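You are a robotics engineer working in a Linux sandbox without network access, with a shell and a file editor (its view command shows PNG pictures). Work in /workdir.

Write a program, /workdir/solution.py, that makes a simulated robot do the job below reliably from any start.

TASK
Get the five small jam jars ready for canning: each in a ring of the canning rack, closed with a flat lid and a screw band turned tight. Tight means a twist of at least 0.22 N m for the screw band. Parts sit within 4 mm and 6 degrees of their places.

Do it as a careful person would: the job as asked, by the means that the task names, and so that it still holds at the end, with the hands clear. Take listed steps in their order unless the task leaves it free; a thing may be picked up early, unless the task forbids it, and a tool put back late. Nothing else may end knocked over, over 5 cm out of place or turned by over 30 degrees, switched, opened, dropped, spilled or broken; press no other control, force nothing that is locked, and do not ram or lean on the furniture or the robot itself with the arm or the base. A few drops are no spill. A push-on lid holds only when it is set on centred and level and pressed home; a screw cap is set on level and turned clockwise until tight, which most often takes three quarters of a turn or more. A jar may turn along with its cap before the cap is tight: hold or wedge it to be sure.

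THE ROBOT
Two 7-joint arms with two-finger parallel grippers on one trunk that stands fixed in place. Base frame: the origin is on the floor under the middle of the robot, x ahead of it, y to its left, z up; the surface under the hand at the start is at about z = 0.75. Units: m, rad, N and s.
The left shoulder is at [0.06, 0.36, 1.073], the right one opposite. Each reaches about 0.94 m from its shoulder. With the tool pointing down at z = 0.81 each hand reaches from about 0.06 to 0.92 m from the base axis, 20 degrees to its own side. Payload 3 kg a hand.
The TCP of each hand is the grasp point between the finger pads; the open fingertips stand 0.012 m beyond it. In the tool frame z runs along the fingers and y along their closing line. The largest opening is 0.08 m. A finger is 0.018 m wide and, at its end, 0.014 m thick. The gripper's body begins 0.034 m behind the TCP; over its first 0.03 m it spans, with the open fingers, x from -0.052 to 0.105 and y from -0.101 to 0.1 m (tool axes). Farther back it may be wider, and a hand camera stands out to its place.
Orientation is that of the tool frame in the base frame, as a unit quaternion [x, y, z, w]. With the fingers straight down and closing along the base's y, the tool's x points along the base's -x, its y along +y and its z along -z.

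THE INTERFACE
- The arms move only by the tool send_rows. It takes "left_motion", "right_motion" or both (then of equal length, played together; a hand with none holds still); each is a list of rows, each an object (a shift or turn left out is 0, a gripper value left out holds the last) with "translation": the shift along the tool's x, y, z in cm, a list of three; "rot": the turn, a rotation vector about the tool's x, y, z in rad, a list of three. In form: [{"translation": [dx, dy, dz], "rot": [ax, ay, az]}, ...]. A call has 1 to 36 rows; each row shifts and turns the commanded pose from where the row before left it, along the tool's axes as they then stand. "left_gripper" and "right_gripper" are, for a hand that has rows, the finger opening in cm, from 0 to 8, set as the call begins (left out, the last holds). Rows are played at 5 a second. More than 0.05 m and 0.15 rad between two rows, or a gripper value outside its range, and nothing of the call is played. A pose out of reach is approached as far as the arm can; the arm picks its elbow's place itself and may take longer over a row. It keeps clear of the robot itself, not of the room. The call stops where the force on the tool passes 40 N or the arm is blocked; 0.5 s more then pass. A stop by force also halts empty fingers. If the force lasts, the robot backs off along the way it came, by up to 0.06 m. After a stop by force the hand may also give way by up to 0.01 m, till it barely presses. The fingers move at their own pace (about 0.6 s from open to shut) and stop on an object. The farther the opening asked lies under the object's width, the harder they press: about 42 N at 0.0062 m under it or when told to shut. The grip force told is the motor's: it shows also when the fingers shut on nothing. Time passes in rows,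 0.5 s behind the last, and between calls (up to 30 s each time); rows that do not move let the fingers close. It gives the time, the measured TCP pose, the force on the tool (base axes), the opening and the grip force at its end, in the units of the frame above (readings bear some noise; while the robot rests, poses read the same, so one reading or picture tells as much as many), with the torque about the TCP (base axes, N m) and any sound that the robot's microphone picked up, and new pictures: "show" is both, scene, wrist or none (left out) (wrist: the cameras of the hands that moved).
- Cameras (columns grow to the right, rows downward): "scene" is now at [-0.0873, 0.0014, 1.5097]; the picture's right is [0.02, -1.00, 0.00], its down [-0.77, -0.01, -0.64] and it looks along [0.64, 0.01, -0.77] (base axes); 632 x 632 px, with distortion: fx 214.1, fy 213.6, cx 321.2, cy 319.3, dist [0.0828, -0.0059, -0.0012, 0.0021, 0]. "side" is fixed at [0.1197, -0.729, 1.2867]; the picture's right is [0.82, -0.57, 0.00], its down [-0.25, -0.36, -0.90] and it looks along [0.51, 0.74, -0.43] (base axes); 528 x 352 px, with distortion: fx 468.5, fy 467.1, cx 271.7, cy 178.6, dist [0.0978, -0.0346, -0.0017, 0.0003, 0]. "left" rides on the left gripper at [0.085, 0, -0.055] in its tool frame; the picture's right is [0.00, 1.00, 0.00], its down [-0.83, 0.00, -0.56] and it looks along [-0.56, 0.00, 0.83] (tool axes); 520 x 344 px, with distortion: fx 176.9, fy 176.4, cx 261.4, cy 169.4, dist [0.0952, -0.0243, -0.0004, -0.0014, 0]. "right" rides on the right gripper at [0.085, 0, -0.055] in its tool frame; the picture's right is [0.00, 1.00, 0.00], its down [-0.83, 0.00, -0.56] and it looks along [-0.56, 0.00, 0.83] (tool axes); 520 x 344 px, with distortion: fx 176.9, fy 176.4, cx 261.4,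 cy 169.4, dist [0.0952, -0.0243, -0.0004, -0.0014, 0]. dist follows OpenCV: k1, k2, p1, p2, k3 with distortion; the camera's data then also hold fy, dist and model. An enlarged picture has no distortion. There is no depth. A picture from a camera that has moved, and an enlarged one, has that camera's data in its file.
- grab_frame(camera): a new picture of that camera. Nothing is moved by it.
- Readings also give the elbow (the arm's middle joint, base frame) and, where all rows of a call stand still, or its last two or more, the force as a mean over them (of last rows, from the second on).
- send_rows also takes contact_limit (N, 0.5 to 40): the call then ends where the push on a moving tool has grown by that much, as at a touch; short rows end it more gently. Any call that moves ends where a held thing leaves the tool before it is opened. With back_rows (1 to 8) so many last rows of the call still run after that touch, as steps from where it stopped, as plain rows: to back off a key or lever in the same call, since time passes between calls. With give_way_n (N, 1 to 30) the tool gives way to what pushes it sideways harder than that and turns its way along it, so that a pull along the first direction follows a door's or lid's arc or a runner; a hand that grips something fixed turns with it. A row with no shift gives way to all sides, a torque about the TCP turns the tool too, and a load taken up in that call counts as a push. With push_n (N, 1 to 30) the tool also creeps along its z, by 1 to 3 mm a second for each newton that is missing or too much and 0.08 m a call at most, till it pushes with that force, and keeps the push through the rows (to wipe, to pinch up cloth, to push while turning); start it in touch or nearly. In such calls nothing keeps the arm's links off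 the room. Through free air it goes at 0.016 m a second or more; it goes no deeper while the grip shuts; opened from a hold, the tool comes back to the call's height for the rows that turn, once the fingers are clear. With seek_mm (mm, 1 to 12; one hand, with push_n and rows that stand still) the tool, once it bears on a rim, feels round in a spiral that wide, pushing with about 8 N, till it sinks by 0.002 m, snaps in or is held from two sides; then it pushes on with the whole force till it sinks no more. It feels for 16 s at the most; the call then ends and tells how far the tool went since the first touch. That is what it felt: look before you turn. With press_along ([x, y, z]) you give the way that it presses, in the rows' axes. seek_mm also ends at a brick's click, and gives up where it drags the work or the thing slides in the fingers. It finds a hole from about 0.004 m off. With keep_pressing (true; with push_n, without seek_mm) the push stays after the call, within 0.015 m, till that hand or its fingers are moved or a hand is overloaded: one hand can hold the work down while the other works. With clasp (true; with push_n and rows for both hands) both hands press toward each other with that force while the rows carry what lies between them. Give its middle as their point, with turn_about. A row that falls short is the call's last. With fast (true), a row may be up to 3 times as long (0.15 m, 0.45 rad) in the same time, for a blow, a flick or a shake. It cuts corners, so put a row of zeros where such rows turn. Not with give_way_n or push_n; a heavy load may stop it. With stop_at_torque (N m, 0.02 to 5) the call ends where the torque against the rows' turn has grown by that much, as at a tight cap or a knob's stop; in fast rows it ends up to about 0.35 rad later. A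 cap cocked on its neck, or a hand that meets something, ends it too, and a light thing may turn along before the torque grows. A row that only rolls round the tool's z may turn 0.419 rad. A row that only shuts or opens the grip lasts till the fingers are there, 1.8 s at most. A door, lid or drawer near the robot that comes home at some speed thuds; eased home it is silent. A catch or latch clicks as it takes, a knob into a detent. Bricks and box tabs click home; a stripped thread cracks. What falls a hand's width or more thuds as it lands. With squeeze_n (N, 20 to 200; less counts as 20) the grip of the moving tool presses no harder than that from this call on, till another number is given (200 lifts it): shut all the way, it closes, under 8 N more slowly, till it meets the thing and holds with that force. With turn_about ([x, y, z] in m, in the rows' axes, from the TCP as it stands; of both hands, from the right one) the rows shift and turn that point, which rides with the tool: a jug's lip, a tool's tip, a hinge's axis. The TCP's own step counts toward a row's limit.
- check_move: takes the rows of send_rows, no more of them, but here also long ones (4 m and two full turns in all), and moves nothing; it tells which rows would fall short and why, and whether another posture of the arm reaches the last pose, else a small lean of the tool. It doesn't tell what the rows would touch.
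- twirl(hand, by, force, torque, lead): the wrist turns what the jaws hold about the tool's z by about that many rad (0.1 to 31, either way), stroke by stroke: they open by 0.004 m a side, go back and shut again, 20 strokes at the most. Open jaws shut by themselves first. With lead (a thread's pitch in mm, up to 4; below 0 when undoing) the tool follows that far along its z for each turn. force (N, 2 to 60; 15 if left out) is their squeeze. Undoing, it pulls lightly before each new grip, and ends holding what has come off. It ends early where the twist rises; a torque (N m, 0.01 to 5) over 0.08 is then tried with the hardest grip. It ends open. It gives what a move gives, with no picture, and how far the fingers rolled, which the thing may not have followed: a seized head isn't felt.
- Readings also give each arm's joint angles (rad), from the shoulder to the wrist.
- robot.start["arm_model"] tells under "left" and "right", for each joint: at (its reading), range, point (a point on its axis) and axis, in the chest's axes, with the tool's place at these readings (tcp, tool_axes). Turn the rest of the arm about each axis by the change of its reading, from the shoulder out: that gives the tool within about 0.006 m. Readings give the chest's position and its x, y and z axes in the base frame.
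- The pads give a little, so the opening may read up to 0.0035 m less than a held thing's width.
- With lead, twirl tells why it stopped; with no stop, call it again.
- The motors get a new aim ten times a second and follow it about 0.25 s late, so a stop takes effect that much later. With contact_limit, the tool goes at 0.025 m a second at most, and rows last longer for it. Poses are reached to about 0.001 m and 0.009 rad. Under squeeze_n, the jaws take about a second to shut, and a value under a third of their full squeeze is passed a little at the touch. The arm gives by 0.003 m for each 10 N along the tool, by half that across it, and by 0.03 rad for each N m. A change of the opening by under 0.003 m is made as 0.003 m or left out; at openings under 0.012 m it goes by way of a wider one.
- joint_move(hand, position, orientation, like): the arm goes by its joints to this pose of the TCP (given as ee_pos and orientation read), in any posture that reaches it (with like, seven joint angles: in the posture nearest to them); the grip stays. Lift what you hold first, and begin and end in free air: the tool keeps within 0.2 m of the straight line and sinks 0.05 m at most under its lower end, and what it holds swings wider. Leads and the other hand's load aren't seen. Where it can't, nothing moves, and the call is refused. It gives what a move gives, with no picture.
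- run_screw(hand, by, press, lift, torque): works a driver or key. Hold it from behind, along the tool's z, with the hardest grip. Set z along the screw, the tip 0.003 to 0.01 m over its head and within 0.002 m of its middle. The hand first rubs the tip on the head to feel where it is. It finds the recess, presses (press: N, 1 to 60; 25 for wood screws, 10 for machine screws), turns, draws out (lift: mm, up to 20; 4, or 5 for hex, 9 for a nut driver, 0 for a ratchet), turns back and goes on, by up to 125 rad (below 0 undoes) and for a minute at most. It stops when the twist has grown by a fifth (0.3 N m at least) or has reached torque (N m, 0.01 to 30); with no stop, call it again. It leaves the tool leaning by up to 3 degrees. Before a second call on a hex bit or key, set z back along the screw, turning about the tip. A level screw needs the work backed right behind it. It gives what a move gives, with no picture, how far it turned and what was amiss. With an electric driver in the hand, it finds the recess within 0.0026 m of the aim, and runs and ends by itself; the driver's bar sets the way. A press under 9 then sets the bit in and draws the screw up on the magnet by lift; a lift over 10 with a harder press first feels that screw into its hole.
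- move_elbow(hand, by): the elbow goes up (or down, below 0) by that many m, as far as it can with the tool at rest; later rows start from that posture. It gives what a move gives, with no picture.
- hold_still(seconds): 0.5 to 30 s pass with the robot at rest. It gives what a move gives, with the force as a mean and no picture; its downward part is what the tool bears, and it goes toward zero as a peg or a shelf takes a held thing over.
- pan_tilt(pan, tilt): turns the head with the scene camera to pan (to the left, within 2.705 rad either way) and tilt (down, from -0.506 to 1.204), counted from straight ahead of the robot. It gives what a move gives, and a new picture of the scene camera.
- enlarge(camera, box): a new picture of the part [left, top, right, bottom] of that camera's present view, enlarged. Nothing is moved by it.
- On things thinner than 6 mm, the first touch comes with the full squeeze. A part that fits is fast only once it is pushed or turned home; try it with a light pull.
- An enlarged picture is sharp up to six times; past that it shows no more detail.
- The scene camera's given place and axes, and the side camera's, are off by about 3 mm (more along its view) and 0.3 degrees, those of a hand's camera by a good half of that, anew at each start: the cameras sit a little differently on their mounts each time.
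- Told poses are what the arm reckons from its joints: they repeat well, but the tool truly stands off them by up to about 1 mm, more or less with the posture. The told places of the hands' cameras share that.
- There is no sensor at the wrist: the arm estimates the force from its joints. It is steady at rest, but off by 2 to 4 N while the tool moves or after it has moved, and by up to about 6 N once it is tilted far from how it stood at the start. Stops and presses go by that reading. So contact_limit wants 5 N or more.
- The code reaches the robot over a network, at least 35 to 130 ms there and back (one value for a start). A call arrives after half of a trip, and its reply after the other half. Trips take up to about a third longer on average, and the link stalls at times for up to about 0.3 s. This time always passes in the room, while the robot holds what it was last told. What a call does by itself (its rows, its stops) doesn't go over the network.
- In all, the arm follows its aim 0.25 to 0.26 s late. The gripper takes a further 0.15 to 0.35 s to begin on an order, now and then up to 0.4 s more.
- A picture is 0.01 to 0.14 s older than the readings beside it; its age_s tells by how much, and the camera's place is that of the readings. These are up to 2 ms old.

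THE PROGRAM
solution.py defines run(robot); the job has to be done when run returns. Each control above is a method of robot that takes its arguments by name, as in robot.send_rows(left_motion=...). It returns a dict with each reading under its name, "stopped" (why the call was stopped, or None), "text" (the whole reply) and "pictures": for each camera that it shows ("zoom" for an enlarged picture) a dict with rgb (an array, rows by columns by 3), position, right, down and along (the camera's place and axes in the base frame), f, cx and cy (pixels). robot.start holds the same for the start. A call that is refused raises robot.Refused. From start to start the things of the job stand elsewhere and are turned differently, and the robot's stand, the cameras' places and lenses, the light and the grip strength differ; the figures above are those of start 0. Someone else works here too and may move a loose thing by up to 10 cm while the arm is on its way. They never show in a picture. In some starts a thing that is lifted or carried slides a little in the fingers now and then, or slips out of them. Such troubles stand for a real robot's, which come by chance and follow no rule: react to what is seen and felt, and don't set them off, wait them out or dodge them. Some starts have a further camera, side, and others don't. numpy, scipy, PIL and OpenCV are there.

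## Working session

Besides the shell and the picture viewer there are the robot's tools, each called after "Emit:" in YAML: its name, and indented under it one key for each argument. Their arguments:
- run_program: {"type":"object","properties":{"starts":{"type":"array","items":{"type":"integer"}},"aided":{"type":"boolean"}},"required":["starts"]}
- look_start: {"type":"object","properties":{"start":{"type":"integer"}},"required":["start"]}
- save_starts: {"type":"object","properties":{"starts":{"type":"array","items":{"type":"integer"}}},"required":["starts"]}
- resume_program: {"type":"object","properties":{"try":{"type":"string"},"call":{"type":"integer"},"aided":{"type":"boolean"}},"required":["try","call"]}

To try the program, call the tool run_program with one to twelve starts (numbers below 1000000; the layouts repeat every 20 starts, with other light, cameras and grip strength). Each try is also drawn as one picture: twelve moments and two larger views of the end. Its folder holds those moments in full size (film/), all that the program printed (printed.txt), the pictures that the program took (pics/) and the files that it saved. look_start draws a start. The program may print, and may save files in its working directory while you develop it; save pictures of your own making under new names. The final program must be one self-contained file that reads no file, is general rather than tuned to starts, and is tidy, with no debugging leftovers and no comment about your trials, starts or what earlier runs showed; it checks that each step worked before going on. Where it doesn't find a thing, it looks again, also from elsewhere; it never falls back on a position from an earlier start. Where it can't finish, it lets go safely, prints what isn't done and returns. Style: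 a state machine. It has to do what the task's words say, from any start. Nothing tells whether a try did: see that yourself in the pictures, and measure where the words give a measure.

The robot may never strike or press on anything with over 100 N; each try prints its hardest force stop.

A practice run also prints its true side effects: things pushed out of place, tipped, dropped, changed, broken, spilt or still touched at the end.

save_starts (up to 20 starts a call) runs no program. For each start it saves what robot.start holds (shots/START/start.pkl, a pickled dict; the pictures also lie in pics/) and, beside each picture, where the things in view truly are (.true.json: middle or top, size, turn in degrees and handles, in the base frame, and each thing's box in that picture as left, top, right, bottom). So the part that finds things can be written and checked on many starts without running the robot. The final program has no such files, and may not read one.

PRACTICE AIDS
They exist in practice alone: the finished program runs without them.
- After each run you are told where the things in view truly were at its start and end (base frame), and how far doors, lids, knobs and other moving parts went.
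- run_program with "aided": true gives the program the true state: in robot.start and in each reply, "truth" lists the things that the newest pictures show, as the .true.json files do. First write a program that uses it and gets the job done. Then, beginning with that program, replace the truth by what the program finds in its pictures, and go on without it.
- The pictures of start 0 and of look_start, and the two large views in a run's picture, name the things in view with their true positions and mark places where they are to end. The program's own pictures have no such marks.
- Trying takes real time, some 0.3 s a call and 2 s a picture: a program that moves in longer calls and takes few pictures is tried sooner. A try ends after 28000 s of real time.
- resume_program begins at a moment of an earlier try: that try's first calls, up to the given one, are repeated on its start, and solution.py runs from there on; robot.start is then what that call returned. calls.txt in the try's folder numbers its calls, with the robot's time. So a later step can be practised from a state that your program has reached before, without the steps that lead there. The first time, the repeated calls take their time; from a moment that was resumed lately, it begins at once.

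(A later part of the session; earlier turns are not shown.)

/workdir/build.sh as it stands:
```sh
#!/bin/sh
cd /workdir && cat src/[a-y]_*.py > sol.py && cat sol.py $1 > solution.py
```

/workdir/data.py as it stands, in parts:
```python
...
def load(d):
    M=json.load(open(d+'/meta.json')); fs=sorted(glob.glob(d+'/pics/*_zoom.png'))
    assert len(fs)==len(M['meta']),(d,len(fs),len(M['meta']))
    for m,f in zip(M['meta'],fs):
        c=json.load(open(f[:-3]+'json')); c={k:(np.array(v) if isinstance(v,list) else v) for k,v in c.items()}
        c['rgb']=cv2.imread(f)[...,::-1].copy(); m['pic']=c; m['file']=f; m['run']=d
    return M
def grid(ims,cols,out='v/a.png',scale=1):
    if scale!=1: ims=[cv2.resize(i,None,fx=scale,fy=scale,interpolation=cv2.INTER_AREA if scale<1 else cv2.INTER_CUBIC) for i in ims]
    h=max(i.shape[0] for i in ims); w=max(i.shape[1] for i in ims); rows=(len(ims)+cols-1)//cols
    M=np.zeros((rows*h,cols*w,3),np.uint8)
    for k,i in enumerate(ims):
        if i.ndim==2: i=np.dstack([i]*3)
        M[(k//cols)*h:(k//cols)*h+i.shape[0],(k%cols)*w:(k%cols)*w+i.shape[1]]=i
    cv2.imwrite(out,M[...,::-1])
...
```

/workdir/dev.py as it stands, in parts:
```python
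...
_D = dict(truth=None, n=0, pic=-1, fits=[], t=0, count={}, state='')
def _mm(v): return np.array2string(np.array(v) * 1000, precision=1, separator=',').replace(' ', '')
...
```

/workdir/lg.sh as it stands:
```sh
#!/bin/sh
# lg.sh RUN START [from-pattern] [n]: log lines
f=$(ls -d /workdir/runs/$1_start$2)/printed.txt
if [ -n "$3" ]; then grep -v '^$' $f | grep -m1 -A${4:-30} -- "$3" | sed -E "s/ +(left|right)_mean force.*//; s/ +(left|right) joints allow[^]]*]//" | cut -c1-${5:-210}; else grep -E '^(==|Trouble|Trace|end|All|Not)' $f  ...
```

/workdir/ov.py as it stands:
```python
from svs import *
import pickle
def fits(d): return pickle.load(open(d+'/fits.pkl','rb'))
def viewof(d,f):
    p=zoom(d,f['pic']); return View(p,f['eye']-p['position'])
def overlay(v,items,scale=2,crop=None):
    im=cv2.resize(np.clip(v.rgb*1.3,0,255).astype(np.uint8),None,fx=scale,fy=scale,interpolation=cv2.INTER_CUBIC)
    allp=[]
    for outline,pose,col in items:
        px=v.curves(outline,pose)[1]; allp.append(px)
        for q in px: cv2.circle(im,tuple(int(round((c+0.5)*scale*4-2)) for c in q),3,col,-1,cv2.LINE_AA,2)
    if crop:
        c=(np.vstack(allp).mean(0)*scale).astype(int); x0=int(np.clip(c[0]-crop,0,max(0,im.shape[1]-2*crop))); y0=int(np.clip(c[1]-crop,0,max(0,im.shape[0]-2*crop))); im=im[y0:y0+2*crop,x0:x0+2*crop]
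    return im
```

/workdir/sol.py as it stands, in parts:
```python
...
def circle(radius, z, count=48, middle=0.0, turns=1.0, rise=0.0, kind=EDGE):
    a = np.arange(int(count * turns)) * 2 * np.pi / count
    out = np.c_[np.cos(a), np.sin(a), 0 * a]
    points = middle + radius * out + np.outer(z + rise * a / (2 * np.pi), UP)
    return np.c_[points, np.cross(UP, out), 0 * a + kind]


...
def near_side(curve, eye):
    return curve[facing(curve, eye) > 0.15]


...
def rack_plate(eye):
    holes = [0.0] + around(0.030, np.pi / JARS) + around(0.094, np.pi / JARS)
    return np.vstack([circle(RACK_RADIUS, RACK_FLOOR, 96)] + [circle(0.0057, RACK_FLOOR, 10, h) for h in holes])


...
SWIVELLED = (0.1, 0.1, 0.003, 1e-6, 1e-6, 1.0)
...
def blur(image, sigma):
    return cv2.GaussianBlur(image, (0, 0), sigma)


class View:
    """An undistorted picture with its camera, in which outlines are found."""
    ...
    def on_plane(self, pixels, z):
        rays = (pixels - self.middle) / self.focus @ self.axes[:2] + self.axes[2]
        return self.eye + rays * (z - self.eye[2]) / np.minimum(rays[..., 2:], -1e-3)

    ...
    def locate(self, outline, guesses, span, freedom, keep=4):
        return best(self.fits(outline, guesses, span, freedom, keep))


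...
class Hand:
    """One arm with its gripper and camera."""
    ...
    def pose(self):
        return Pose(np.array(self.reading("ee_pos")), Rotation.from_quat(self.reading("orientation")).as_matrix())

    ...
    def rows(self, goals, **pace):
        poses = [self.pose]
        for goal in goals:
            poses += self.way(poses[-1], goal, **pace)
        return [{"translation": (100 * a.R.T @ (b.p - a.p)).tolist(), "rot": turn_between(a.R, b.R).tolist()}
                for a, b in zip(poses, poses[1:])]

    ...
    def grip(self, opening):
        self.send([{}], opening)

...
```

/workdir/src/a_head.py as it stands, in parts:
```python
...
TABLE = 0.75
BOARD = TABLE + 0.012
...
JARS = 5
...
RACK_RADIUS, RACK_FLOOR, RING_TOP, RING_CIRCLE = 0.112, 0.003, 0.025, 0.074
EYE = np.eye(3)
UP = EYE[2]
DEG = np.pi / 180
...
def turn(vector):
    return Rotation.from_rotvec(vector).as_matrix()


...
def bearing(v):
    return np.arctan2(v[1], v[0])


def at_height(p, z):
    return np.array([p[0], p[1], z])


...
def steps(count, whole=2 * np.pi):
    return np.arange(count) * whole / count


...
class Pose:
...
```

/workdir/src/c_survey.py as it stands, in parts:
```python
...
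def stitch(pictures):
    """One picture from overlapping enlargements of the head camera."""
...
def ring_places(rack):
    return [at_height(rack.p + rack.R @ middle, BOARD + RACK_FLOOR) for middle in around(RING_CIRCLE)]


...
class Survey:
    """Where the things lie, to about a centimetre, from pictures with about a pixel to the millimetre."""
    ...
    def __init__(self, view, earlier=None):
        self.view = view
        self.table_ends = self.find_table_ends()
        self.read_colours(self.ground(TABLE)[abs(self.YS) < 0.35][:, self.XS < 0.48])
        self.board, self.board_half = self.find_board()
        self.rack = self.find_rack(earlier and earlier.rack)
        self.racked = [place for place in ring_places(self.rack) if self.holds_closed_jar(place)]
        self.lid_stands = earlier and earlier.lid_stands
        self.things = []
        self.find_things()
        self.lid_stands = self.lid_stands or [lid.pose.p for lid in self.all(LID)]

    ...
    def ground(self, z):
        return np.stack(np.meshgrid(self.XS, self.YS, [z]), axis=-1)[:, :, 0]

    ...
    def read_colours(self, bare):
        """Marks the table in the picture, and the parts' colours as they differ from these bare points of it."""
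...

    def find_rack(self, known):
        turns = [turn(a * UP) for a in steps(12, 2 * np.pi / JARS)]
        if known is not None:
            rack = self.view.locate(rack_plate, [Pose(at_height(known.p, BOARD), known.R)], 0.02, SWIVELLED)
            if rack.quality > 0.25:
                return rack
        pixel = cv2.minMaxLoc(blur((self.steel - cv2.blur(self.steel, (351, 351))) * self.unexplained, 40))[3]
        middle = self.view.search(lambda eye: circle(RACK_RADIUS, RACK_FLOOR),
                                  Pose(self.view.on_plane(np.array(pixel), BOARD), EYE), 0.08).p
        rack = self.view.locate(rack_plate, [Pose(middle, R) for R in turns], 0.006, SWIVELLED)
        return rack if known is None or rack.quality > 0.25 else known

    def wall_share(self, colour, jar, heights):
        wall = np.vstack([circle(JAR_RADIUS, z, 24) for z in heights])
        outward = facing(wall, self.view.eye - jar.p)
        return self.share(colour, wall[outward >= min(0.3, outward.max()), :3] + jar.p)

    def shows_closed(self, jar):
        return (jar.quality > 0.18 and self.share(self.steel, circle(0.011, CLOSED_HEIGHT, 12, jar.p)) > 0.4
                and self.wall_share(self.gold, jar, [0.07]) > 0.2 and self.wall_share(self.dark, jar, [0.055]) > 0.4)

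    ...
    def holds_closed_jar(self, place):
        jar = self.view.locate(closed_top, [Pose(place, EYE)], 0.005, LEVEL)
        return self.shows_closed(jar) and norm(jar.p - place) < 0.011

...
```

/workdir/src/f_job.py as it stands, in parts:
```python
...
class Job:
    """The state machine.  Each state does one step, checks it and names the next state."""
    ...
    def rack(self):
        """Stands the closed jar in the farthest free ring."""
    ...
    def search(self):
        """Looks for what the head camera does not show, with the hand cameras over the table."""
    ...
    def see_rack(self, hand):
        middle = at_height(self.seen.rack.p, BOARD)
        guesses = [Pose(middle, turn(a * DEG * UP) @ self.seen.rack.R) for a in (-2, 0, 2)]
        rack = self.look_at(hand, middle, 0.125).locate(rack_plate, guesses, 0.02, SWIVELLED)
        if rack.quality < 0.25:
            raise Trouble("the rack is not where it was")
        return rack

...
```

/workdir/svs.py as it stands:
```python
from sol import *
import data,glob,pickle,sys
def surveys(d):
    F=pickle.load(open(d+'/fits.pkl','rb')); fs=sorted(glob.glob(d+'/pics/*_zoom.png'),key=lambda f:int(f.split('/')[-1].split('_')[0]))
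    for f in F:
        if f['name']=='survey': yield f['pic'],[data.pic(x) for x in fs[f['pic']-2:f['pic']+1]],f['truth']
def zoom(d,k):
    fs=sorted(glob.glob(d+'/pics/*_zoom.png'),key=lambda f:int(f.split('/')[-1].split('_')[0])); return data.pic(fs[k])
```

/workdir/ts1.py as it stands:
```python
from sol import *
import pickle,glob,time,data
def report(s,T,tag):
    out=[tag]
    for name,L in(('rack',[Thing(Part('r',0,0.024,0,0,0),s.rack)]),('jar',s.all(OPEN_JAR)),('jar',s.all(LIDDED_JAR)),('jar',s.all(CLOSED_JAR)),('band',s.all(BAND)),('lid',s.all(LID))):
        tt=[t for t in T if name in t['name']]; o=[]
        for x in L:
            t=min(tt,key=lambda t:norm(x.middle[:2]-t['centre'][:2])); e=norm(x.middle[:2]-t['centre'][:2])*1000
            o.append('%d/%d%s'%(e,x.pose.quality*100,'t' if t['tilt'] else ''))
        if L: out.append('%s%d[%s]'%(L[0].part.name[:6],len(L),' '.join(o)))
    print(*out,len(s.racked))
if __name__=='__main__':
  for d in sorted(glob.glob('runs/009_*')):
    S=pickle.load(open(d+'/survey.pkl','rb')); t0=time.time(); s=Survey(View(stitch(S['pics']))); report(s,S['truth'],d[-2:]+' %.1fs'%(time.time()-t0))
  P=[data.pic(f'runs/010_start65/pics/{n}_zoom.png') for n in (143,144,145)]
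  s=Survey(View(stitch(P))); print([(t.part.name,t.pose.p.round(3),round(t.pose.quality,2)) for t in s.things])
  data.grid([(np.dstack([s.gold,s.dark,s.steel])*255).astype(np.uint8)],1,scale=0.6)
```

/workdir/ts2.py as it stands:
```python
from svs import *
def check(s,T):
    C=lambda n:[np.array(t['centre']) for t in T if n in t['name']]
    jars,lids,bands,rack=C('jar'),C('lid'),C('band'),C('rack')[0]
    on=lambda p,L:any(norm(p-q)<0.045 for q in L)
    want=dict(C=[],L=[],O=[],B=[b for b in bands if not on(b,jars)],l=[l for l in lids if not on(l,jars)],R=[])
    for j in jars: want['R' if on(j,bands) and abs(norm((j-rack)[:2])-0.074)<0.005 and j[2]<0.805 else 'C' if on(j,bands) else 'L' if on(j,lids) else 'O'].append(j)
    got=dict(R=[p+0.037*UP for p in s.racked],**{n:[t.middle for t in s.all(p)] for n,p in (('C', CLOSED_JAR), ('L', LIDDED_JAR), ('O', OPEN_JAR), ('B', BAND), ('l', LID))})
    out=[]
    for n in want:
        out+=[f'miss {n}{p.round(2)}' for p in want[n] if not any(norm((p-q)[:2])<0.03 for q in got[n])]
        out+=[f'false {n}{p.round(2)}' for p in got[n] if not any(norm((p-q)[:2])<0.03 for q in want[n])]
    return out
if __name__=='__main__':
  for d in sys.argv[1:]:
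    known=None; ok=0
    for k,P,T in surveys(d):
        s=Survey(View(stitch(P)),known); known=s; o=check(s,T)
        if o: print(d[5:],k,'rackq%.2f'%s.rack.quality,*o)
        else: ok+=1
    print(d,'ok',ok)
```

View /workdir/v/a.png

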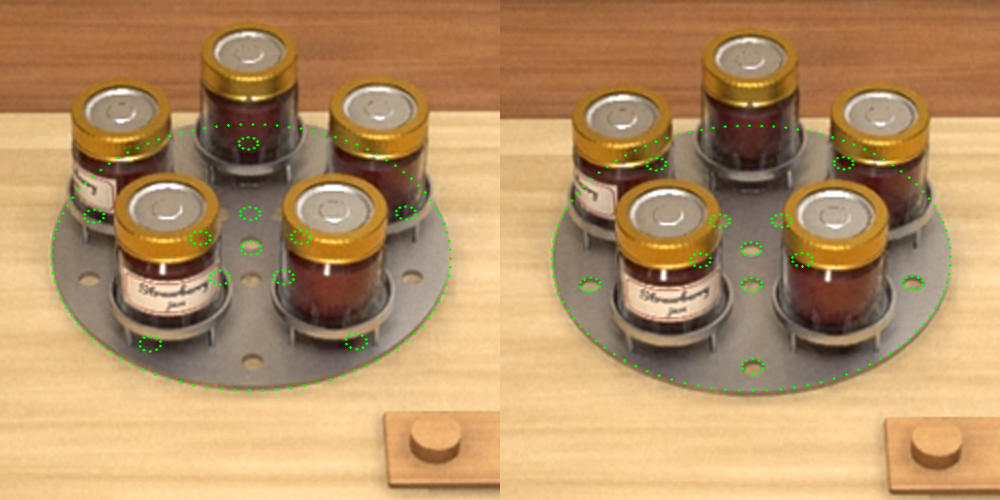

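```bash
cd /workdir && python3 - <<'EOF'
def sub(f,a,b,n=1):
    s=open(f).read(); assert s.count(a)>=1,(f,a); open(f,'w').write(s.replace(a,b,n))
f='src/c_survey.py'
s=open(f).read()
a=s.index("    def find_rack(self, known):"); b=s.index("    def wall_share")
s=s[:a]+'''    def find_rack(self, known):
        """Jars hide much of the rack, so those that stand in its rings speak for a fit too."""
        def score(rack):
            return rack.quality + 0.05 * len(self.filled_rings(rack))

        fits = []
        if known is not None:
            fits = self.view.fits(rack_plate, [Pose(at_height(known.p, BOARD), known.R)], 0.02, SWIVELLED, keep=1)
            if score(fits[0]) > 0.35:
                return fits[0]
        pixel = cv2.minMaxLoc(blur((self.steel - cv2.blur(self.steel, (351, 351))) * self.unexplained, 40))[3]
        middle = self.view.search(lambda eye: circle(RACK_RADIUS, RACK_FLOOR),
                                  Pose(self.view.on_plane(np.array(pixel), BOARD), EYE), 0.08).p
        guesses = [Pose(middle, turn(a * UP)) for a in steps(12, 2 * np.pi / JARS)]
        return max(fits + self.view.fits(rack_plate, guesses, 0.008, SWIVELLED, keep=12), key=score)

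    def filled_rings(self, rack):
        return [place for place in ring_places(rack) if self.holds_closed_jar(place + (rack.p[2] - BOARD) * UP)]

'''+s[b:]
s=s.replace("self.racked = [place for place in ring_places(self.rack) if self.holds_closed_jar(place)]","self.racked = self.filled_rings(self.rack)")
open(f,'w').write(s)
EOF
./build.sh dev.py; cat > tr1.py <<'EOF'
from ov import *
def plate2(eye): return np.vstack([rack_plate(eye), near_side(circle(RACK_RADIUS,0,96),eye)])
res={}
for d in sorted(glob.glob('runs/01[34]_start*')):
    for f in fits(d):
        if f['name']=='rack_plate':
            v=viewof(d,f); t=[t for t in f['truth'] if 'rack' in t['name']][0]; c=at_height(t['centre'],BOARD)
            for nm,o in (('a',rack_plate),('b',plate2)):
                r=v.locate(o,[Pose(at_height(f['guess'][0],BOARD),turn(a*DEG*UP)@f['guess'][1]) for a in (0,2,4)],0.02,SWIVELLED)
                res.setdefault(nm,[]).append([r.quality,*(r.p-c)*1000,(bearing(r.R[:,0])/DEG-t['yaw']-90+36)%72-36])
np.set_printoptions(precision=2,suppress=True,linewidth=200)
for k,a in res.items():
    a=np.array(a); print(k,len(a),*[np.percentile(a[:,j],[0,10,50,90,100]) for j in range(5)])
EOF
python3 tr1.py; python3 ts2.py runs/014_start72 | cut -c1-200; python3 ts1.py | cut -c1-220
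```

```text
a 53 [0.28 0.47 0.65 0.69 0.7 ] [-0.62 -0.36  0.57  1.33  1.52] [-1.69 -1.27 -0.48  0.36  0.92] [-1.57 -0.62 -0.02  1.47  1.75] [-33.92  -0.31  -0.02   0.19  34.7 ]
b 53 [0.28 0.47 0.65 0.69 0.7 ] [-0.62 -0.36  0.57  1.33  1.52] [-1.69 -1.27 -0.48  0.36  0.92] [-1.57 -0.62 -0.02  1.47  1.75] [-33.92  -0.31  -0.02   0.19  34.7 ]
014_start72 99 rackq0.24 miss C[ 0.79 -0.09  0.81] miss C[ 1.01 -0.18  0.78] false O[ 0.78 -0.08  0.81]
014_start72 107 rackq0.30 miss C[ 0.78 -0.09  0.81] miss C[ 1.02 -0.08  0.78] miss C[ 1.01 -0.18  0.78] false O[ 0.78 -0.08  0.81]
014_start72 115 rackq0.36 miss C[ 0.78 -0.09  0.81] miss C[ 0.95 -0.14  0.78] miss C[ 1.02 -0.08  0.78] miss C[ 1.01 -0.18  0.78] false O[ 0.78 -0.07  0.81] false O[ 0.94 -0.14  0.78]
runs/014_start72 ok 8
40 3.9s r1[5/46] open j5[5/67 7/58 5/68 7/76 3/0t] band5[11/46t 3/40 4/47 4/39 4/45] lid5[4/52 4/56 4/54 4/54 4/56] 0
41 4.6s r1[3/49] open j5[6/75 5/66 6/68 5/70 7/0t] band5[4/40 5/43 3/74 3/69 4/67] lid5[3/71 5/61 4/72 4/74 3/75] 0
42 4.4s r1[2/47] open j5[4/64 3/52 2/74 1/0t 4/0t] band5[4/53 2/48 5/61 1/60 3/67] lid5[3/72 2/70 2/72 1/75 1/67] 0
44 5.2s r1[8/39] open j5[10/67 9/64 10/70 10/72 25/0t] band5[10/41 11/43 9/40 9/36 9/37] lid5[6/53 6/53 5/55 6/52 5/55] 0
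46 5.2s r1[3/48] open j5[7/66 6/60 7/65 5/43 5/0t] band5[5/43t 2/70 3/45 2/70 1/49] lid5[2/77 2/75 2/79 2/70 2/70] 0
49 5.7s r1[5/51] open j5[5/73 6/59 6/69 6/69 7/0t] band5[8/38 6/66 8/55 6/74 7/75] lid5[6/84 6/82 6/82 6/84 6/66] 0
50 5.8s r1[3/50] open j5[1/65 2/70 1/72 14/63 4/0t] band5[4/66 4/67 4/46 4/63 4/47] lid5[4/73 3/78 4/72 3/68 3/62] 0
51 5.0s r1[5/41] open j5[7/56 7/58 8/68 9/68 5/0t] band5[2/38 8/58t 3/46 2/62 2/66] lid5[2/65 3/58 3/53 3/65 4/60] 0
52 5.7s r1[3/43] open j5[4/72 5/57 7/44 5/46 6/66] band5[4/43t 14/43 12/50 13/43 16/52] lid5[13/54 11/62 10/63 9/66 12/62] 0
56 5.7s r1[2/38] open j5[4/67 5/59 6/65 4/70 10/0t] band5[3/65 2/74 2/67 2/68 3/71] lid5[2/77 2/73 2/72 2/72 3/60] 0
[('closed jar', array([ 0.406, -0.149,  0.75 ]), np.float64(0.43)), ('open jar', array([0.507, 0.261, 0.762]), np.float64(0.63)), ('open jar', array([0.629, 0.381, 0.762]), np.float64(0.65)), ('open jar', array([0.774, 0
```

```bash
cd /workdir && sed -i 's/        if rack.quality < 0.25:/        if rack.quality < SEEN:/' src/f_job.py && cat > faults.py <<'EOF'


# ---- development only: drops made on purpose
FAULTS = {('put_lid', 1): 0.5, ('put_band', 1): 0.55, ('fetch_jar', 2): 0.5, ('tighten', 2): 1.0, ('put_lid', 4): 1.0, ('put_band', 4): 1.0, ('rack', 4): 0.85}
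MAX_TROUBLES = 16
_N = {}
def _drop(hand):
    print('  DROP', hand.load.grip.name, _mm(hand.pose.p)); _send(hand, [{}], 0.08); _send(hand, [{}, {}], 0.0)
_carry, _send, _check = Job.carry, Hand.send, Job.check_hold
def _carry2(self, hand, goal):
    st = _D['state']
    if st != 'tighten':
        _N[st] = _N.get(st, 0) + 1; _D['drop'] = FAULTS.get((st, _N[st]))
    return _carry(self, hand, goal)
def _send2(self, rows, opening=None, **k):
    f = _D.pop('drop', None)
    if f is None: return _send(self, rows, opening, **k)
    _send(self, rows[:max(1, int(len(rows) * f))]); _drop(self); return 'dropped on purpose'
def _check2(self, hand):
    key = ('tighten', _D['count'].get('tighten'))
    if _D['state'] == 'tighten' and FAULTS.pop(key, None): _drop(hand)
    return _check(self, hand)
Job.carry, Hand.send, Job.check_hold = _carry2, _send2, _check2
EOF
cat > tr.sh <<'EOF'
#!/bin/sh
# tr.sh RUN: troubles with the state they came in
for d in /workdir/runs/$1_start*; do echo "${d##*start}:"; grep -E '^(==|Trouble|Trace|end|All|Not)' $d/printed.txt | awk '/^==/{if($2!="recover"){s=$2 $3}; if($2=="rack")n++; if($2=="search"||$2=="hand_over"||$2=="turn_over")print "  "n+0, $2 $3; next} /^Trouble/{print "  "n+0, s, substr($0,10,110); next} {print "  "substr($0,1,40)}'; done
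EOF
./build.sh "dev.py faults.py" && python3 -c "import solution"
```

```text
(no output)
```

Emit:
run_program:
  starts: [81,91]
  aided: true

```text
start 81: the program ran to its end; ended at 161 s after 94 calls; force stops 0; side effects: none; picture: runs/016_start81/film.png
truly, at the start (base frame, m): canning rack middle [0.705, 0.086, 0.774], turned -90.0 degrees; small jam jar middle [0.766, 0.266, 0.799], turned -115.0 degrees; flat lid middle [0.548, -0.005, 0.781], turned -90.0 degrees; small jam jar middle [0.572, 0.435, 0.799], turned -175.0 degrees; flat lid middle [0.547, -0.08, 0.781], turned -90.0 degrees; small jam jar middle [0.698, 0.468, 0.799], turned -93.0 degrees; flat lid middle [0.547, -0.155, 0.781], turned -90.0 degrees; small jam jar middle [0.661, 0.25, 0.799], turned 23.0 degrees; flat lid middle [0.546, -0.23, 0.781], turned -90.0 degrees; small jam jar middle [0.449, 0.304, 0.778], turned 87.0 degrees; flat lid middle [0.546, -0.305, 0.781], turned -90.0 degrees; screw band middle [0.779, -0.104, 0.769], turned -90.0 degrees; screw band middle [0.806, -0.305, 0.769], turned -3.0 degrees; screw band middle [0.609, -0.406, 0.757], turned -52.0 degrees; screw band middle [0.695, -0.142, 0.769], turned -84.0 degrees; screw band middle [0.71, -0.409, 0.757], turned -61.0 degrees
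truly, at the end (base frame, m): canning rack middle [0.705, 0.086, 0.774], turned -90.0 degrees; small jam jar middle [0.766, 0.266, 0.799], turned -115.0 degrees; flat lid middle [0.548, -0.005, 0.781], turned -90.0 degrees; small jam jar middle [0.572, 0.435, 0.799], turned -175.0 degrees; flat lid middle [0.547, -0.08, 0.781], turned -90.0 degrees; small jam jar middle [0.698, 0.468, 0.799], turned -93.0 degrees; flat lid middle [0.547, -0.155, 0.781], turned -90.0 degrees; small jam jar middle [0.661, 0.25, 0.799], turned 23.0 degrees; flat lid middle [0.546, -0.23, 0.781], turned -90.0 degrees; small jam jar middle [0.41, 0.002, 0.787], turned -139.0 degrees; flat lid middle [0.546, -0.305, 0.781], turned -90.0 degrees; screw band middle [0.779, -0.104, 0.769], turned -90.0 degrees; screw band middle [0.806, -0.305, 0.769], turned -3.0 degrees; screw band middle [0.609, -0.406, 0.757], turned -52.0 degrees; screw band middle [0.695, -0.142, 0.769], turned -84.0 degrees; screw band middle [0.71, -0.409, 0.757], turned -61.0 degrees

start 91: the program ran to its end; ended at 153 s after 95 calls; force stops 0; side effects: none; picture: runs/016_start91/film.png
truly, at the start (base frame, m): canning rack middle [0.755, 0.131, 0.774], turned -90.0 degrees; small jam jar middle [0.815, 0.311, 0.799], turned -115.0 degrees; flat lid middle [0.598, 0.039, 0.781], turned -90.0 degrees; small jam jar middle [0.832, 0.42, 0.799], turned -119.0 degrees; flat lid middle [0.598, -0.036, 0.781], turned -90.0 degrees; small jam jar middle [0.807, 0.611, 0.777], turned 172.0 degrees; flat lid middle [0.598, -0.111, 0.781], turned -90.0 degrees; small jam jar middle [0.723, 0.333, 0.799], turned 26.0 degrees; flat lid middle [0.598, -0.186, 0.781], turned -90.0 degrees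; small jam jar middle [0.7, 0.432, 0.799], turned 47.0 degrees; flat lid middle [0.598, -0.261, 0.781], turned -90.0 degrees; screw band middle [0.794, -0.055, 0.769], turned -2.0 degrees; screw band middle [0.747, -0.342, 0.757], turned -115.0 degrees; screw band middle [0.664, -0.322, 0.764], turned 93.0 degrees; screw band middle [0.678, -0.071, 0.769], turned 30.0 degrees; screw band middle [0.691, -0.243, 0.769], turned -44.0 degrees
truly, at the end (base frame, m): canning rack middle [0.755, 0.131, 0.774], turned -90.0 degrees; small jam jar middle [0.815, 0.311, 0.799], turned -115.0 degrees; flat lid middle [0.598, 0.039, 0.781], turned -90.0 degrees; small jam jar middle [0.832, 0.42, 0.799], turned -119.0 degrees; flat lid middle [0.598, -0.036, 0.781], turned -90.0 degrees; small jam jar middle [0.807, 0.611, 0.777], turned 172.0 degrees; flat lid middle [0.598, -0.111, 0.781], turned -90.0 degrees; small jam jar middle [0.407, -0.044, 0.787], turned -21.0 degrees; flat lid middle [0.598, -0.186, 0.781], turned -90.0 degrees; small jam jar middle [0.7, 0.432, 0.799], turned 47.0 degrees; flat lid middle [0.598, -0.261, 0.781], turned -90.0 degrees; screw band middle [0.794, -0.055, 0.769], turned -2.0 degrees; screw band middle [0.747, -0.342, 0.757], turned -115.0 degrees; screw band middle [0.664, -0.322, 0.764], turned 93.0 degrees; screw band middle [0.678, -0.071, 0.769], turned 30.0 degrees; screw band middle [0.691, -0.243, 0.769], turned -44.0 degrees
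```

```bash
cd /workdir && ./tr.sh 016
```

```text
81:
  0 take_lid#28 the lid is not where it was
  Traceback (most recent call last):
  0 inspect#37 it found no way there; nothing moved
  Traceback (most recent call last):
  0 inspect#41 it found no way there; nothing moved
  Traceback (most recent call last):
  0 inspect#45 it found no way there; nothing moved
  Traceback (most recent call last):
  0 inspect#49 it found no way there; nothing moved
  Traceback (most recent call last):
  0 inspect#53 it found no way there; nothing moved
  Traceback (most recent call last):
  0 inspect#57 it found no way there; nothing moved
  Traceback (most recent call last):
  0 inspect#61 it found no way there; nothing moved
  Traceback (most recent call last):
  0 inspect#65 it found no way there; nothing moved
  Traceback (most recent call last):
  0 inspect#69 it found no way there; nothing moved
  Traceback (most recent call last):
  0 inspect#73 it found no way there; nothing moved
  Traceback (most recent call last):
  0 inspect#77 it found no way there; nothing moved
  Traceback (most recent call last):
  0 inspect#81 it found no way there; nothing moved
  Traceback (most recent call last):
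  0 inspect#85 it found no way there; nothing moved
  Traceback (most recent call last):
  0 inspect#89 it found no way there; nothing moved
  Traceback (most recent call last):
  0 inspect#93 it found no way there; nothing moved
  Not done: 5 of the jars are not closed a
  end 94 73.0 294
91:
  0 take_lid#26 the lid is not where it was
  Traceback (most recent call last):
  0 inspect#38 it found no way there; nothing moved
  Traceback (most recent call last):
  0 inspect#42 it found no way there; nothing moved
  Traceback (most recent call last):
  0 inspect#46 it found no way there; nothing moved
  Traceback (most recent call last):
  0 inspect#50 it found no way there; nothing moved
  Traceback (most recent call last):
  0 inspect#54 it found no way there; nothing moved
  Traceback (most recent call last):
  0 inspect#58 it found no way there; nothing moved
  Traceback (most recent call last):
  0 inspect#62 it found no way there; nothing moved
  Traceback (most recent call last):
  0 inspect#66 it found no way there; nothing moved
  Traceback (most recent call last):
  0 inspect#70 it found no way there; nothing moved
  Traceback (most recent call last):
  0 inspect#74 it found no way there; nothing moved
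  Traceback (most recent call last):
  0 inspect#78 it found no way there; nothing moved
  Traceback (most recent call last):
  0 inspect#82 it found no way there; nothing moved
  Traceback (most recent call last):
  0 inspect#86 it found no way there; nothing moved
  Traceback (most recent call last):
  0 inspect#90 it found no way there; nothing moved
  Traceback (most recent call last):
  0 inspect#94 it found no way there; nothing moved
  Not done: 5 of the jars are not closed a
  end 95 66.9 284
```

```bash
cd /workdir && ./lg.sh 016 81 '== fetch_jar' 62 140 | grep -v '^    ^\|File "'; ./lg.sh 016 91 '== take_lid' 9 140; python3 -c "
from ov import *
ims=[]
for d in ('runs/016_start81','runs/016_start91'):
    f=[f for f in fits(d) if f['name']=='lid_top'][0]; v=viewof(d,f)
    ims.append(overlay(v,[(lid_top,Pose(*f['res']),(0,255,0))],1))
data.grid(ims,2)
"
```

```text
== fetch_jar #6 t5
  plan open jar left tilt0 roll44 cost0.16 stretch0.311
    #7 t12 joint_move left p[446.5,300.3,939.8] q0.3 
    #8 t13 l n3 gripper=7.4 p[445.8,301.4,892.1] F[1.0, 0.2, 0.1] w74.0 q0.3,-0.1 
  fit pic3 jar_mouth q0.20 p[411.2,309.3,754.7] tilt9.4 err [-32.5,2.3,13.2] tt90
  fit pic3 jar_mouth q0.21 p[436.8,302.7,755.5] tilt13.0 err [-19.7,2.2,13.5] tt90
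  fit pic3 jar_side q0.64 p[489.3,300.9,775.5] tilt89.8 err [3.4,-1.4,-2.4] tt90
  plan open jar left tilt65 roll49 cost1.67 stretch0.263
    #10 t20 l n7 gripper=7.4 p[400.1,294.,860.3] F[0.3, -1.6, 0.9] w74.0 q1.8,-1.2 
    #11 t22 l n3 gripper=7.4 p[419.6,298.4,816.9] F[0.2, -2.9, 0.0] w74.0 q2.0,-1.3 
    #12 t24 l n11 contact_limit=7.0 p[439.8,303.1,775.7] F[-0.5, -1.5, 1.1] w74.0 q2.1,-1.3 
    #13 t26 l n1 gripper=0.0 p[439.8,302.8,775.5] F[-0.5, -1.3, 1.7] w55.3 q2.1,-1.3 
    #14 t27 l n3  p[439.9,302.9,800.2] F[1.0, -2.4, -2.9] w55.3 q2.0,-1.3 
    #15 t31 l n16  p[409.9,0.1,849.9] F[1.5, -0.7, -1.6] w55.3 q2.0,0.1 
    #16 t35 l n18  p[410.4,-0.4,820.3] F[4.2, 0.6, -1.5] w55.3 q2.3,0.5 
    #17 t38 l n10 contact_limit=6.0 p[409.,-0.,796.7] F[4.8, -0.3, 2.3] w55.3 q2.3,0.4 stopped in row 10 (left hand): TOUCH, as far along as
    #18 t39 l n1 gripper=7.4 p[409.,-0.,796.7] F[5.2, -0.5, 2.0] w74.1 q2.3,0.4 
    #19 t40 l n3  p[408.9,45.8,818.] F[5.9, -0.5, 0.7] w74.1 q2.2,0.4 
    #20 t44 l n18  p[318.4,578.5,1002.1] F[0.8, -1.1, -0.8] w74.1 q2.1,0.1 
    #21 t49 joint_move left p[320.4,579.7,999.9] q-0.1 
    #22 t52 joint_move right p[409.6,0.1,939.4] q0.2 
    #23 t53 r n3 gripper=8.0 p[410.3,-0.6,874.5] F[-0.5, -0.2, 0.7] w80.1 q0.2,-2.3 
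  fit pic4 jar_mouth q0.72 p[408.2,2.,749.1] tilt0.0 err [-1.8,-0.,-0.9] tt0
    #25 t60 r n27 gripper=8.0 p[408.2,1.6,873.7] F[-0.7, 0.0, -0.1] w80.1 q-0.2,0.7 
  fit pic5 jar_mouth q0.62 p[411.6,0.,749.4] tilt0.0 err [1.6,-2.,-0.6] tt0
  calib right [-1.7,-1.,1.3]
    #27 t62 r n9 gripper=8.0 p[410.6,1.4,874.2] F[-1.2, -0.6, 0.4] w80.1 q-0.1,-0.0 
  fit pic6 jar_mouth q0.66 p[410.2,1.4,749.9] tilt0.0 err [0.2,-0.6,-0.1] tt0
== take_lid #28 t62
  plan lid right tilt0 roll-44 cost0.79 stretch0.695
    #29 t66 r n11 gripper=6.2 p[741.8,15.7,861.5] F[-0.5, -1.6, -0.7] w62.1 q-0.1,-0.1 
  fit pic7 lid_top q0.12 p[732.8,2.8,776.3] tilt4.3 err [184.6,7.8,-2.7] tt0
  fit pic7 lid_top q0.14 p[753.9,19.1,763.4] tilt16.7 err [206.5,24.,-15.7] tt0
Trouble: the lid is not where it was
== recover #30 t66
    #31 t68 r n1 gripper=8.0 p[741.3,15.7,861.] F[-0.4, -1.5, -0.9] w80.1 q-0.1,-0.1 
    #32 t69 r n3  p[741.5,15.6,910.7] F[-1.2, -0.5, -2.2] w80.1 q-0.1,-0.1 
== survey #32 t69
    #33 t70 r n2  p[723.1,5.8,936.7] F[0.3, -0.7, -1.2] w80.1 q-0.1,-0.1 
    #34 t73 joint_move right p[319.5,-579.7,1000.] q-0.1 
  survey pic10 rack[221.2,527.6] q0.05 racked0 O:(41,0 q62) (57,44 q68) (66,25 q64) (69,47 q65) (76,27 q65) B:(81,-30 q46) (78,-10 q43) (61,
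== inspect #37 t73
Traceback (most recent call last):
== take_lid #26 t51
  plan lid left tilt0 roll40 cost0.30 stretch0.582
    #27 t53 r n4  p[407.6,-43.3,940.2] F[0.4, 1.1, -1.7] w79.9 q0.0,0.0 
    #28 t56 joint_move right p[319.5,-579.9,999.5] q-0.1 
    #29 t59 joint_move left p[701.7,182.6,940.2] q-0.0 
    #30 t60 l n3 gripper=6.2 p[701.2,183.7,860.3] F[-0.1, -0.8, -0.1] w61.8 q-0.0,-0.1 
  fit pic7 lid_top q0.15 p[702.9,177.5,752.1] tilt3.9 err [105.,138.4,-26.9] tt0
  fit pic7 lid_top q0.18 p[715.3,152.2,765.5] tilt19.4 err [117.2,112.5,-13.7] tt0
Trouble: the lid is not where it was
== recover #31 t60
```

View /workdir/v/a.png

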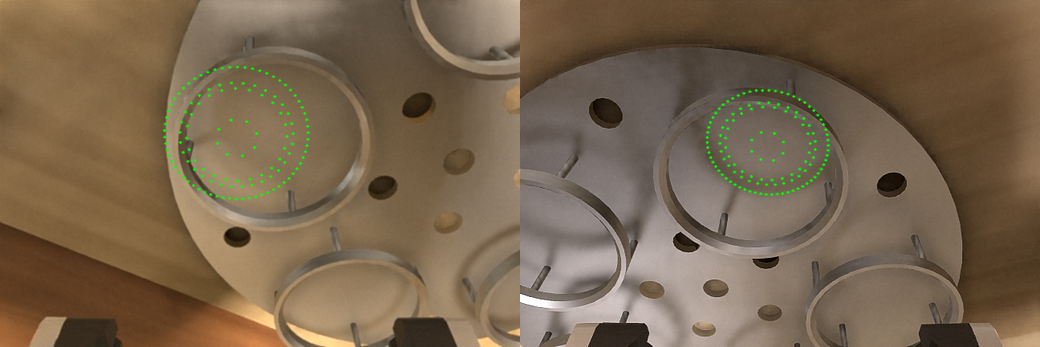

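```bash
cd /workdir && grep -m1 -h 'survey pic' runs/016_start{81,91}/printed.txt | cut -c1-250; python3 -c "
from ov import *
ims=[]
for d in ('runs/016_start81',):
    k,P,T=next(surveys(d)); v=View(stitch(P)); s=Survey(v); print(s.table_ends,s.rack.p); s.read_colours(s.ground(TABLE)[abs(s.YS) < 0.35][:, s.XS < 0.48])
    ims+=[v.rgb.astype(np.uint8),(np.dstack([s.unexplained*.5,s.steel,s.steel])*255).astype(np.uint8)]
data.grid(ims,1,scale=0.55)
"
```

```text
  survey pic2 rack[220.7,527.7] q0.05 racked0 O:(57,44 q67) (66,25 q65) (69,47 q64) (76,27 q64) (45,30 q0) B:(81,-30 q46) (78,-10 q44) (61,-40 q68) (70,-14 q68) (71,-41 q60) l:(55,-30 q73) (55,-8 q65) (55,-15 q71) (55,-23 q75) (55,-0 q58) (74,2 q26)
  survey pic2 rack[218.9,523.9] q0.04 racked0 O:(72,33 q55) (70,43 q47) (81,31 q67) (83,42 q61) (80,61 q0) B:(74,-34 q65) (67,-7 q59) (79,-5 q46) (67,-32 q60) (69,-24 q66) l:(59,-26 q76) (59,-11 q75) (59,-18 q76) (59,-3 q64) (59,4 q60) (70,18 q22) (7
(np.float64(-0.5189999999999998), np.float64(0.6630000000000014)) [0.22073788 0.5276797  0.7619467 ]
```

View /workdir/v/a.png

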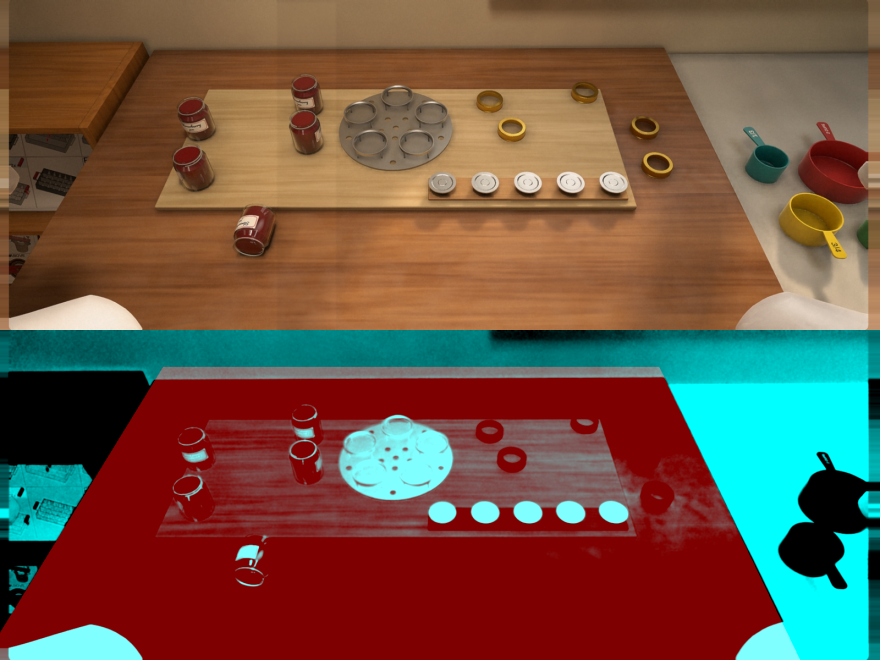

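```bash
cd /workdir && ls && wc -l src/*.py && cat build.sh && cat src/a_head.py
```

```text
build.sh
collect.py
data.py
dev.py
dump.py
dump.txt
faults.py
fit0.py
kin.py
lg.sh
lib0.py
mont.py
ov.py
pics
runs
shots
slips.py
sol.py
solution.py
src
src_v1
src_v2
start0
sv.py
svs.py
t1.py
t2.py
t3.py
t4.py
t5.py
t6.py
t7.py
t_a.py
t_b.py
tc1.py
tc2.py
tr.sh
tr1.py
ts1.py
ts2.py
tv1.py
tv2.py
tv3.py
tv4.py
tv5.py
tv6.py
tv7.py
v
vis.py
  145 src/a_head.py
  213 src/b_vision.py
  235 src/c_survey.py
   96 src/d_close.py
  212 src/e_hand.py
  582 src/f_job.py
 1483 total
#!/bin/sh
cd /workdir && cat src/[a-y]_*.py > sol.py && cat sol.py $1 > solution.py
"""Closes five jam jars with lid and screw band and stands them in the canning rack.

Each jar is brought to a free spot on the table, gets its lid and band there, is tightened
between both hands and then goes into the farthest free ring.  The head camera finds the
things, the hand cameras measure them.  Units are m, rad, N and s in the base frame.
"""
import itertools
from dataclasses import dataclass, replace

import cv2
import numpy as np
from scipy.spatial.transform import Rotation

# The workplace.  A part's own frame lies in the middle of its underside, z along its axis.
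TABLE = 0.75
BOARD = TABLE + 0.012
LID_STAND = BOARD + 0.017
JARS = 5
JAR_RADIUS, JAR_HEIGHT, CLOSED_HEIGHT = 0.028, 0.074, 0.0775
THREAD_PITCH = 0.005
LID_RADIUS, LID_HEIGHT, LID_SEAT = 0.024, 0.004, 0.072
BAND_RADIUS, BAND_HEIGHT, BAND_SEAT = 0.0275, 0.015, 0.0625
RACK_RADIUS, RACK_FLOOR, RING_TOP, RING_CIRCLE = 0.112, 0.003, 0.025, 0.074

EYE = np.eye(3)
UP = EYE[2]
DEG = np.pi / 180


# ---------------------------------------------------------------- geometry

def turn(vector):
    return Rotation.from_rotvec(vector).as_matrix()


def turn_between(R0, R1):
    """The rotation vector that takes R0 to R1, in R0's axes."""
    return Rotation.from_matrix(R0.T @ R1).as_rotvec()


def norm(v):
    return np.linalg.norm(v, axis=-1)


def unit(v):
    return v / (norm(v)[..., None] + 1e-12)


def level(angle):
    return np.array([np.cos(angle), np.sin(angle), 0.0])


def bearing(v):
    return np.arctan2(v[1], v[0])


def at_height(p, z):
    return np.array([p[0], p[1], z])


def swing(a, b):
    """The shortest rotation that takes direction a to direction b."""
    axis = np.cross(a, b)
    return turn(unit(axis) * np.arctan2(norm(axis), a @ b))


def ramp(x, low, high):
    return np.clip((x - low) / (high - low), 0, 1)


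def steps(count, whole=2 * np.pi):
    return np.arange(count) * whole / count


@dataclass(eq=False)
class Pose:
    p: np.ndarray
    R: np.ndarray
    quality: float = 0.0

    @property
    def axis(self):
        return self.R[:, 2]

    @property
    def tilt(self):
        return np.arccos(np.clip(self.axis[2], -1, 1))

    @property
    def lies(self):
        return self.tilt > 45 * DEG

    def point(self, height):
        return self.p + height * self.axis

    def moved(self, shift):
        return Pose(self.p + shift, self.R, self.quality)

    def then(self, other):
        return Pose(self.p + self.R @ other.p, self.R @ other.R, other.quality)

    def inverse(self):
        return Pose(-self.R.T @ self.p, self.R.T, self.quality)

    def upright(self):
        return Pose(self.p, swing(self.axis, UP) @ self.R, self.quality)


@dataclass(frozen=True)
class Part:
    """A kind of part and how it is taken: the TCP's height over its underside, the width read, the opening."""
    name: str
    radius: float
    height: float
    grip_height: float
    width: float
    opening: float


OPEN_JAR = Part("open jar", JAR_RADIUS, JAR_HEIGHT, 0.050, 0.0555, 0.074)
LIDDED_JAR = replace(OPEN_JAR, name="jar with a lid", height=LID_SEAT + LID_HEIGHT)
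CLOSED_JAR = replace(OPEN_JAR, name="closed jar", height=CLOSED_HEIGHT)
JAR_BY_BAND = replace(CLOSED_JAR, grip_height=0.076, width=0.0538, opening=0.068)
JAR_KINDS = (CLOSED_JAR, LIDDED_JAR, OPEN_JAR)
LID = Part("lid", LID_RADIUS, LID_HEIGHT, 0.011, 0.047, 0.062)
FLAT_LID = replace(LID, grip_height=0.0125)
BAND = Part("band", BAND_RADIUS, BAND_HEIGHT, BAND_HEIGHT, 0.0538, 0.066)


@dataclass(eq=False)
class Thing:
    """A part on the table.  Of a jar that does not stand, the survey knows only the middle."""
    part: Part
    pose: Pose
    stands: bool = True

    @property
    def middle(self):
        return self.pose.point(self.part.height / 2)

    def bounds(self):
        """The radius and the top of an upright cylinder that holds it."""
        if not self.stands:
            return 0.046, self.middle[2] + 0.05
        return self.part.radius, self.pose.p[2] + self.part.height + self.part.radius * np.sin(self.pose.tilt)
```

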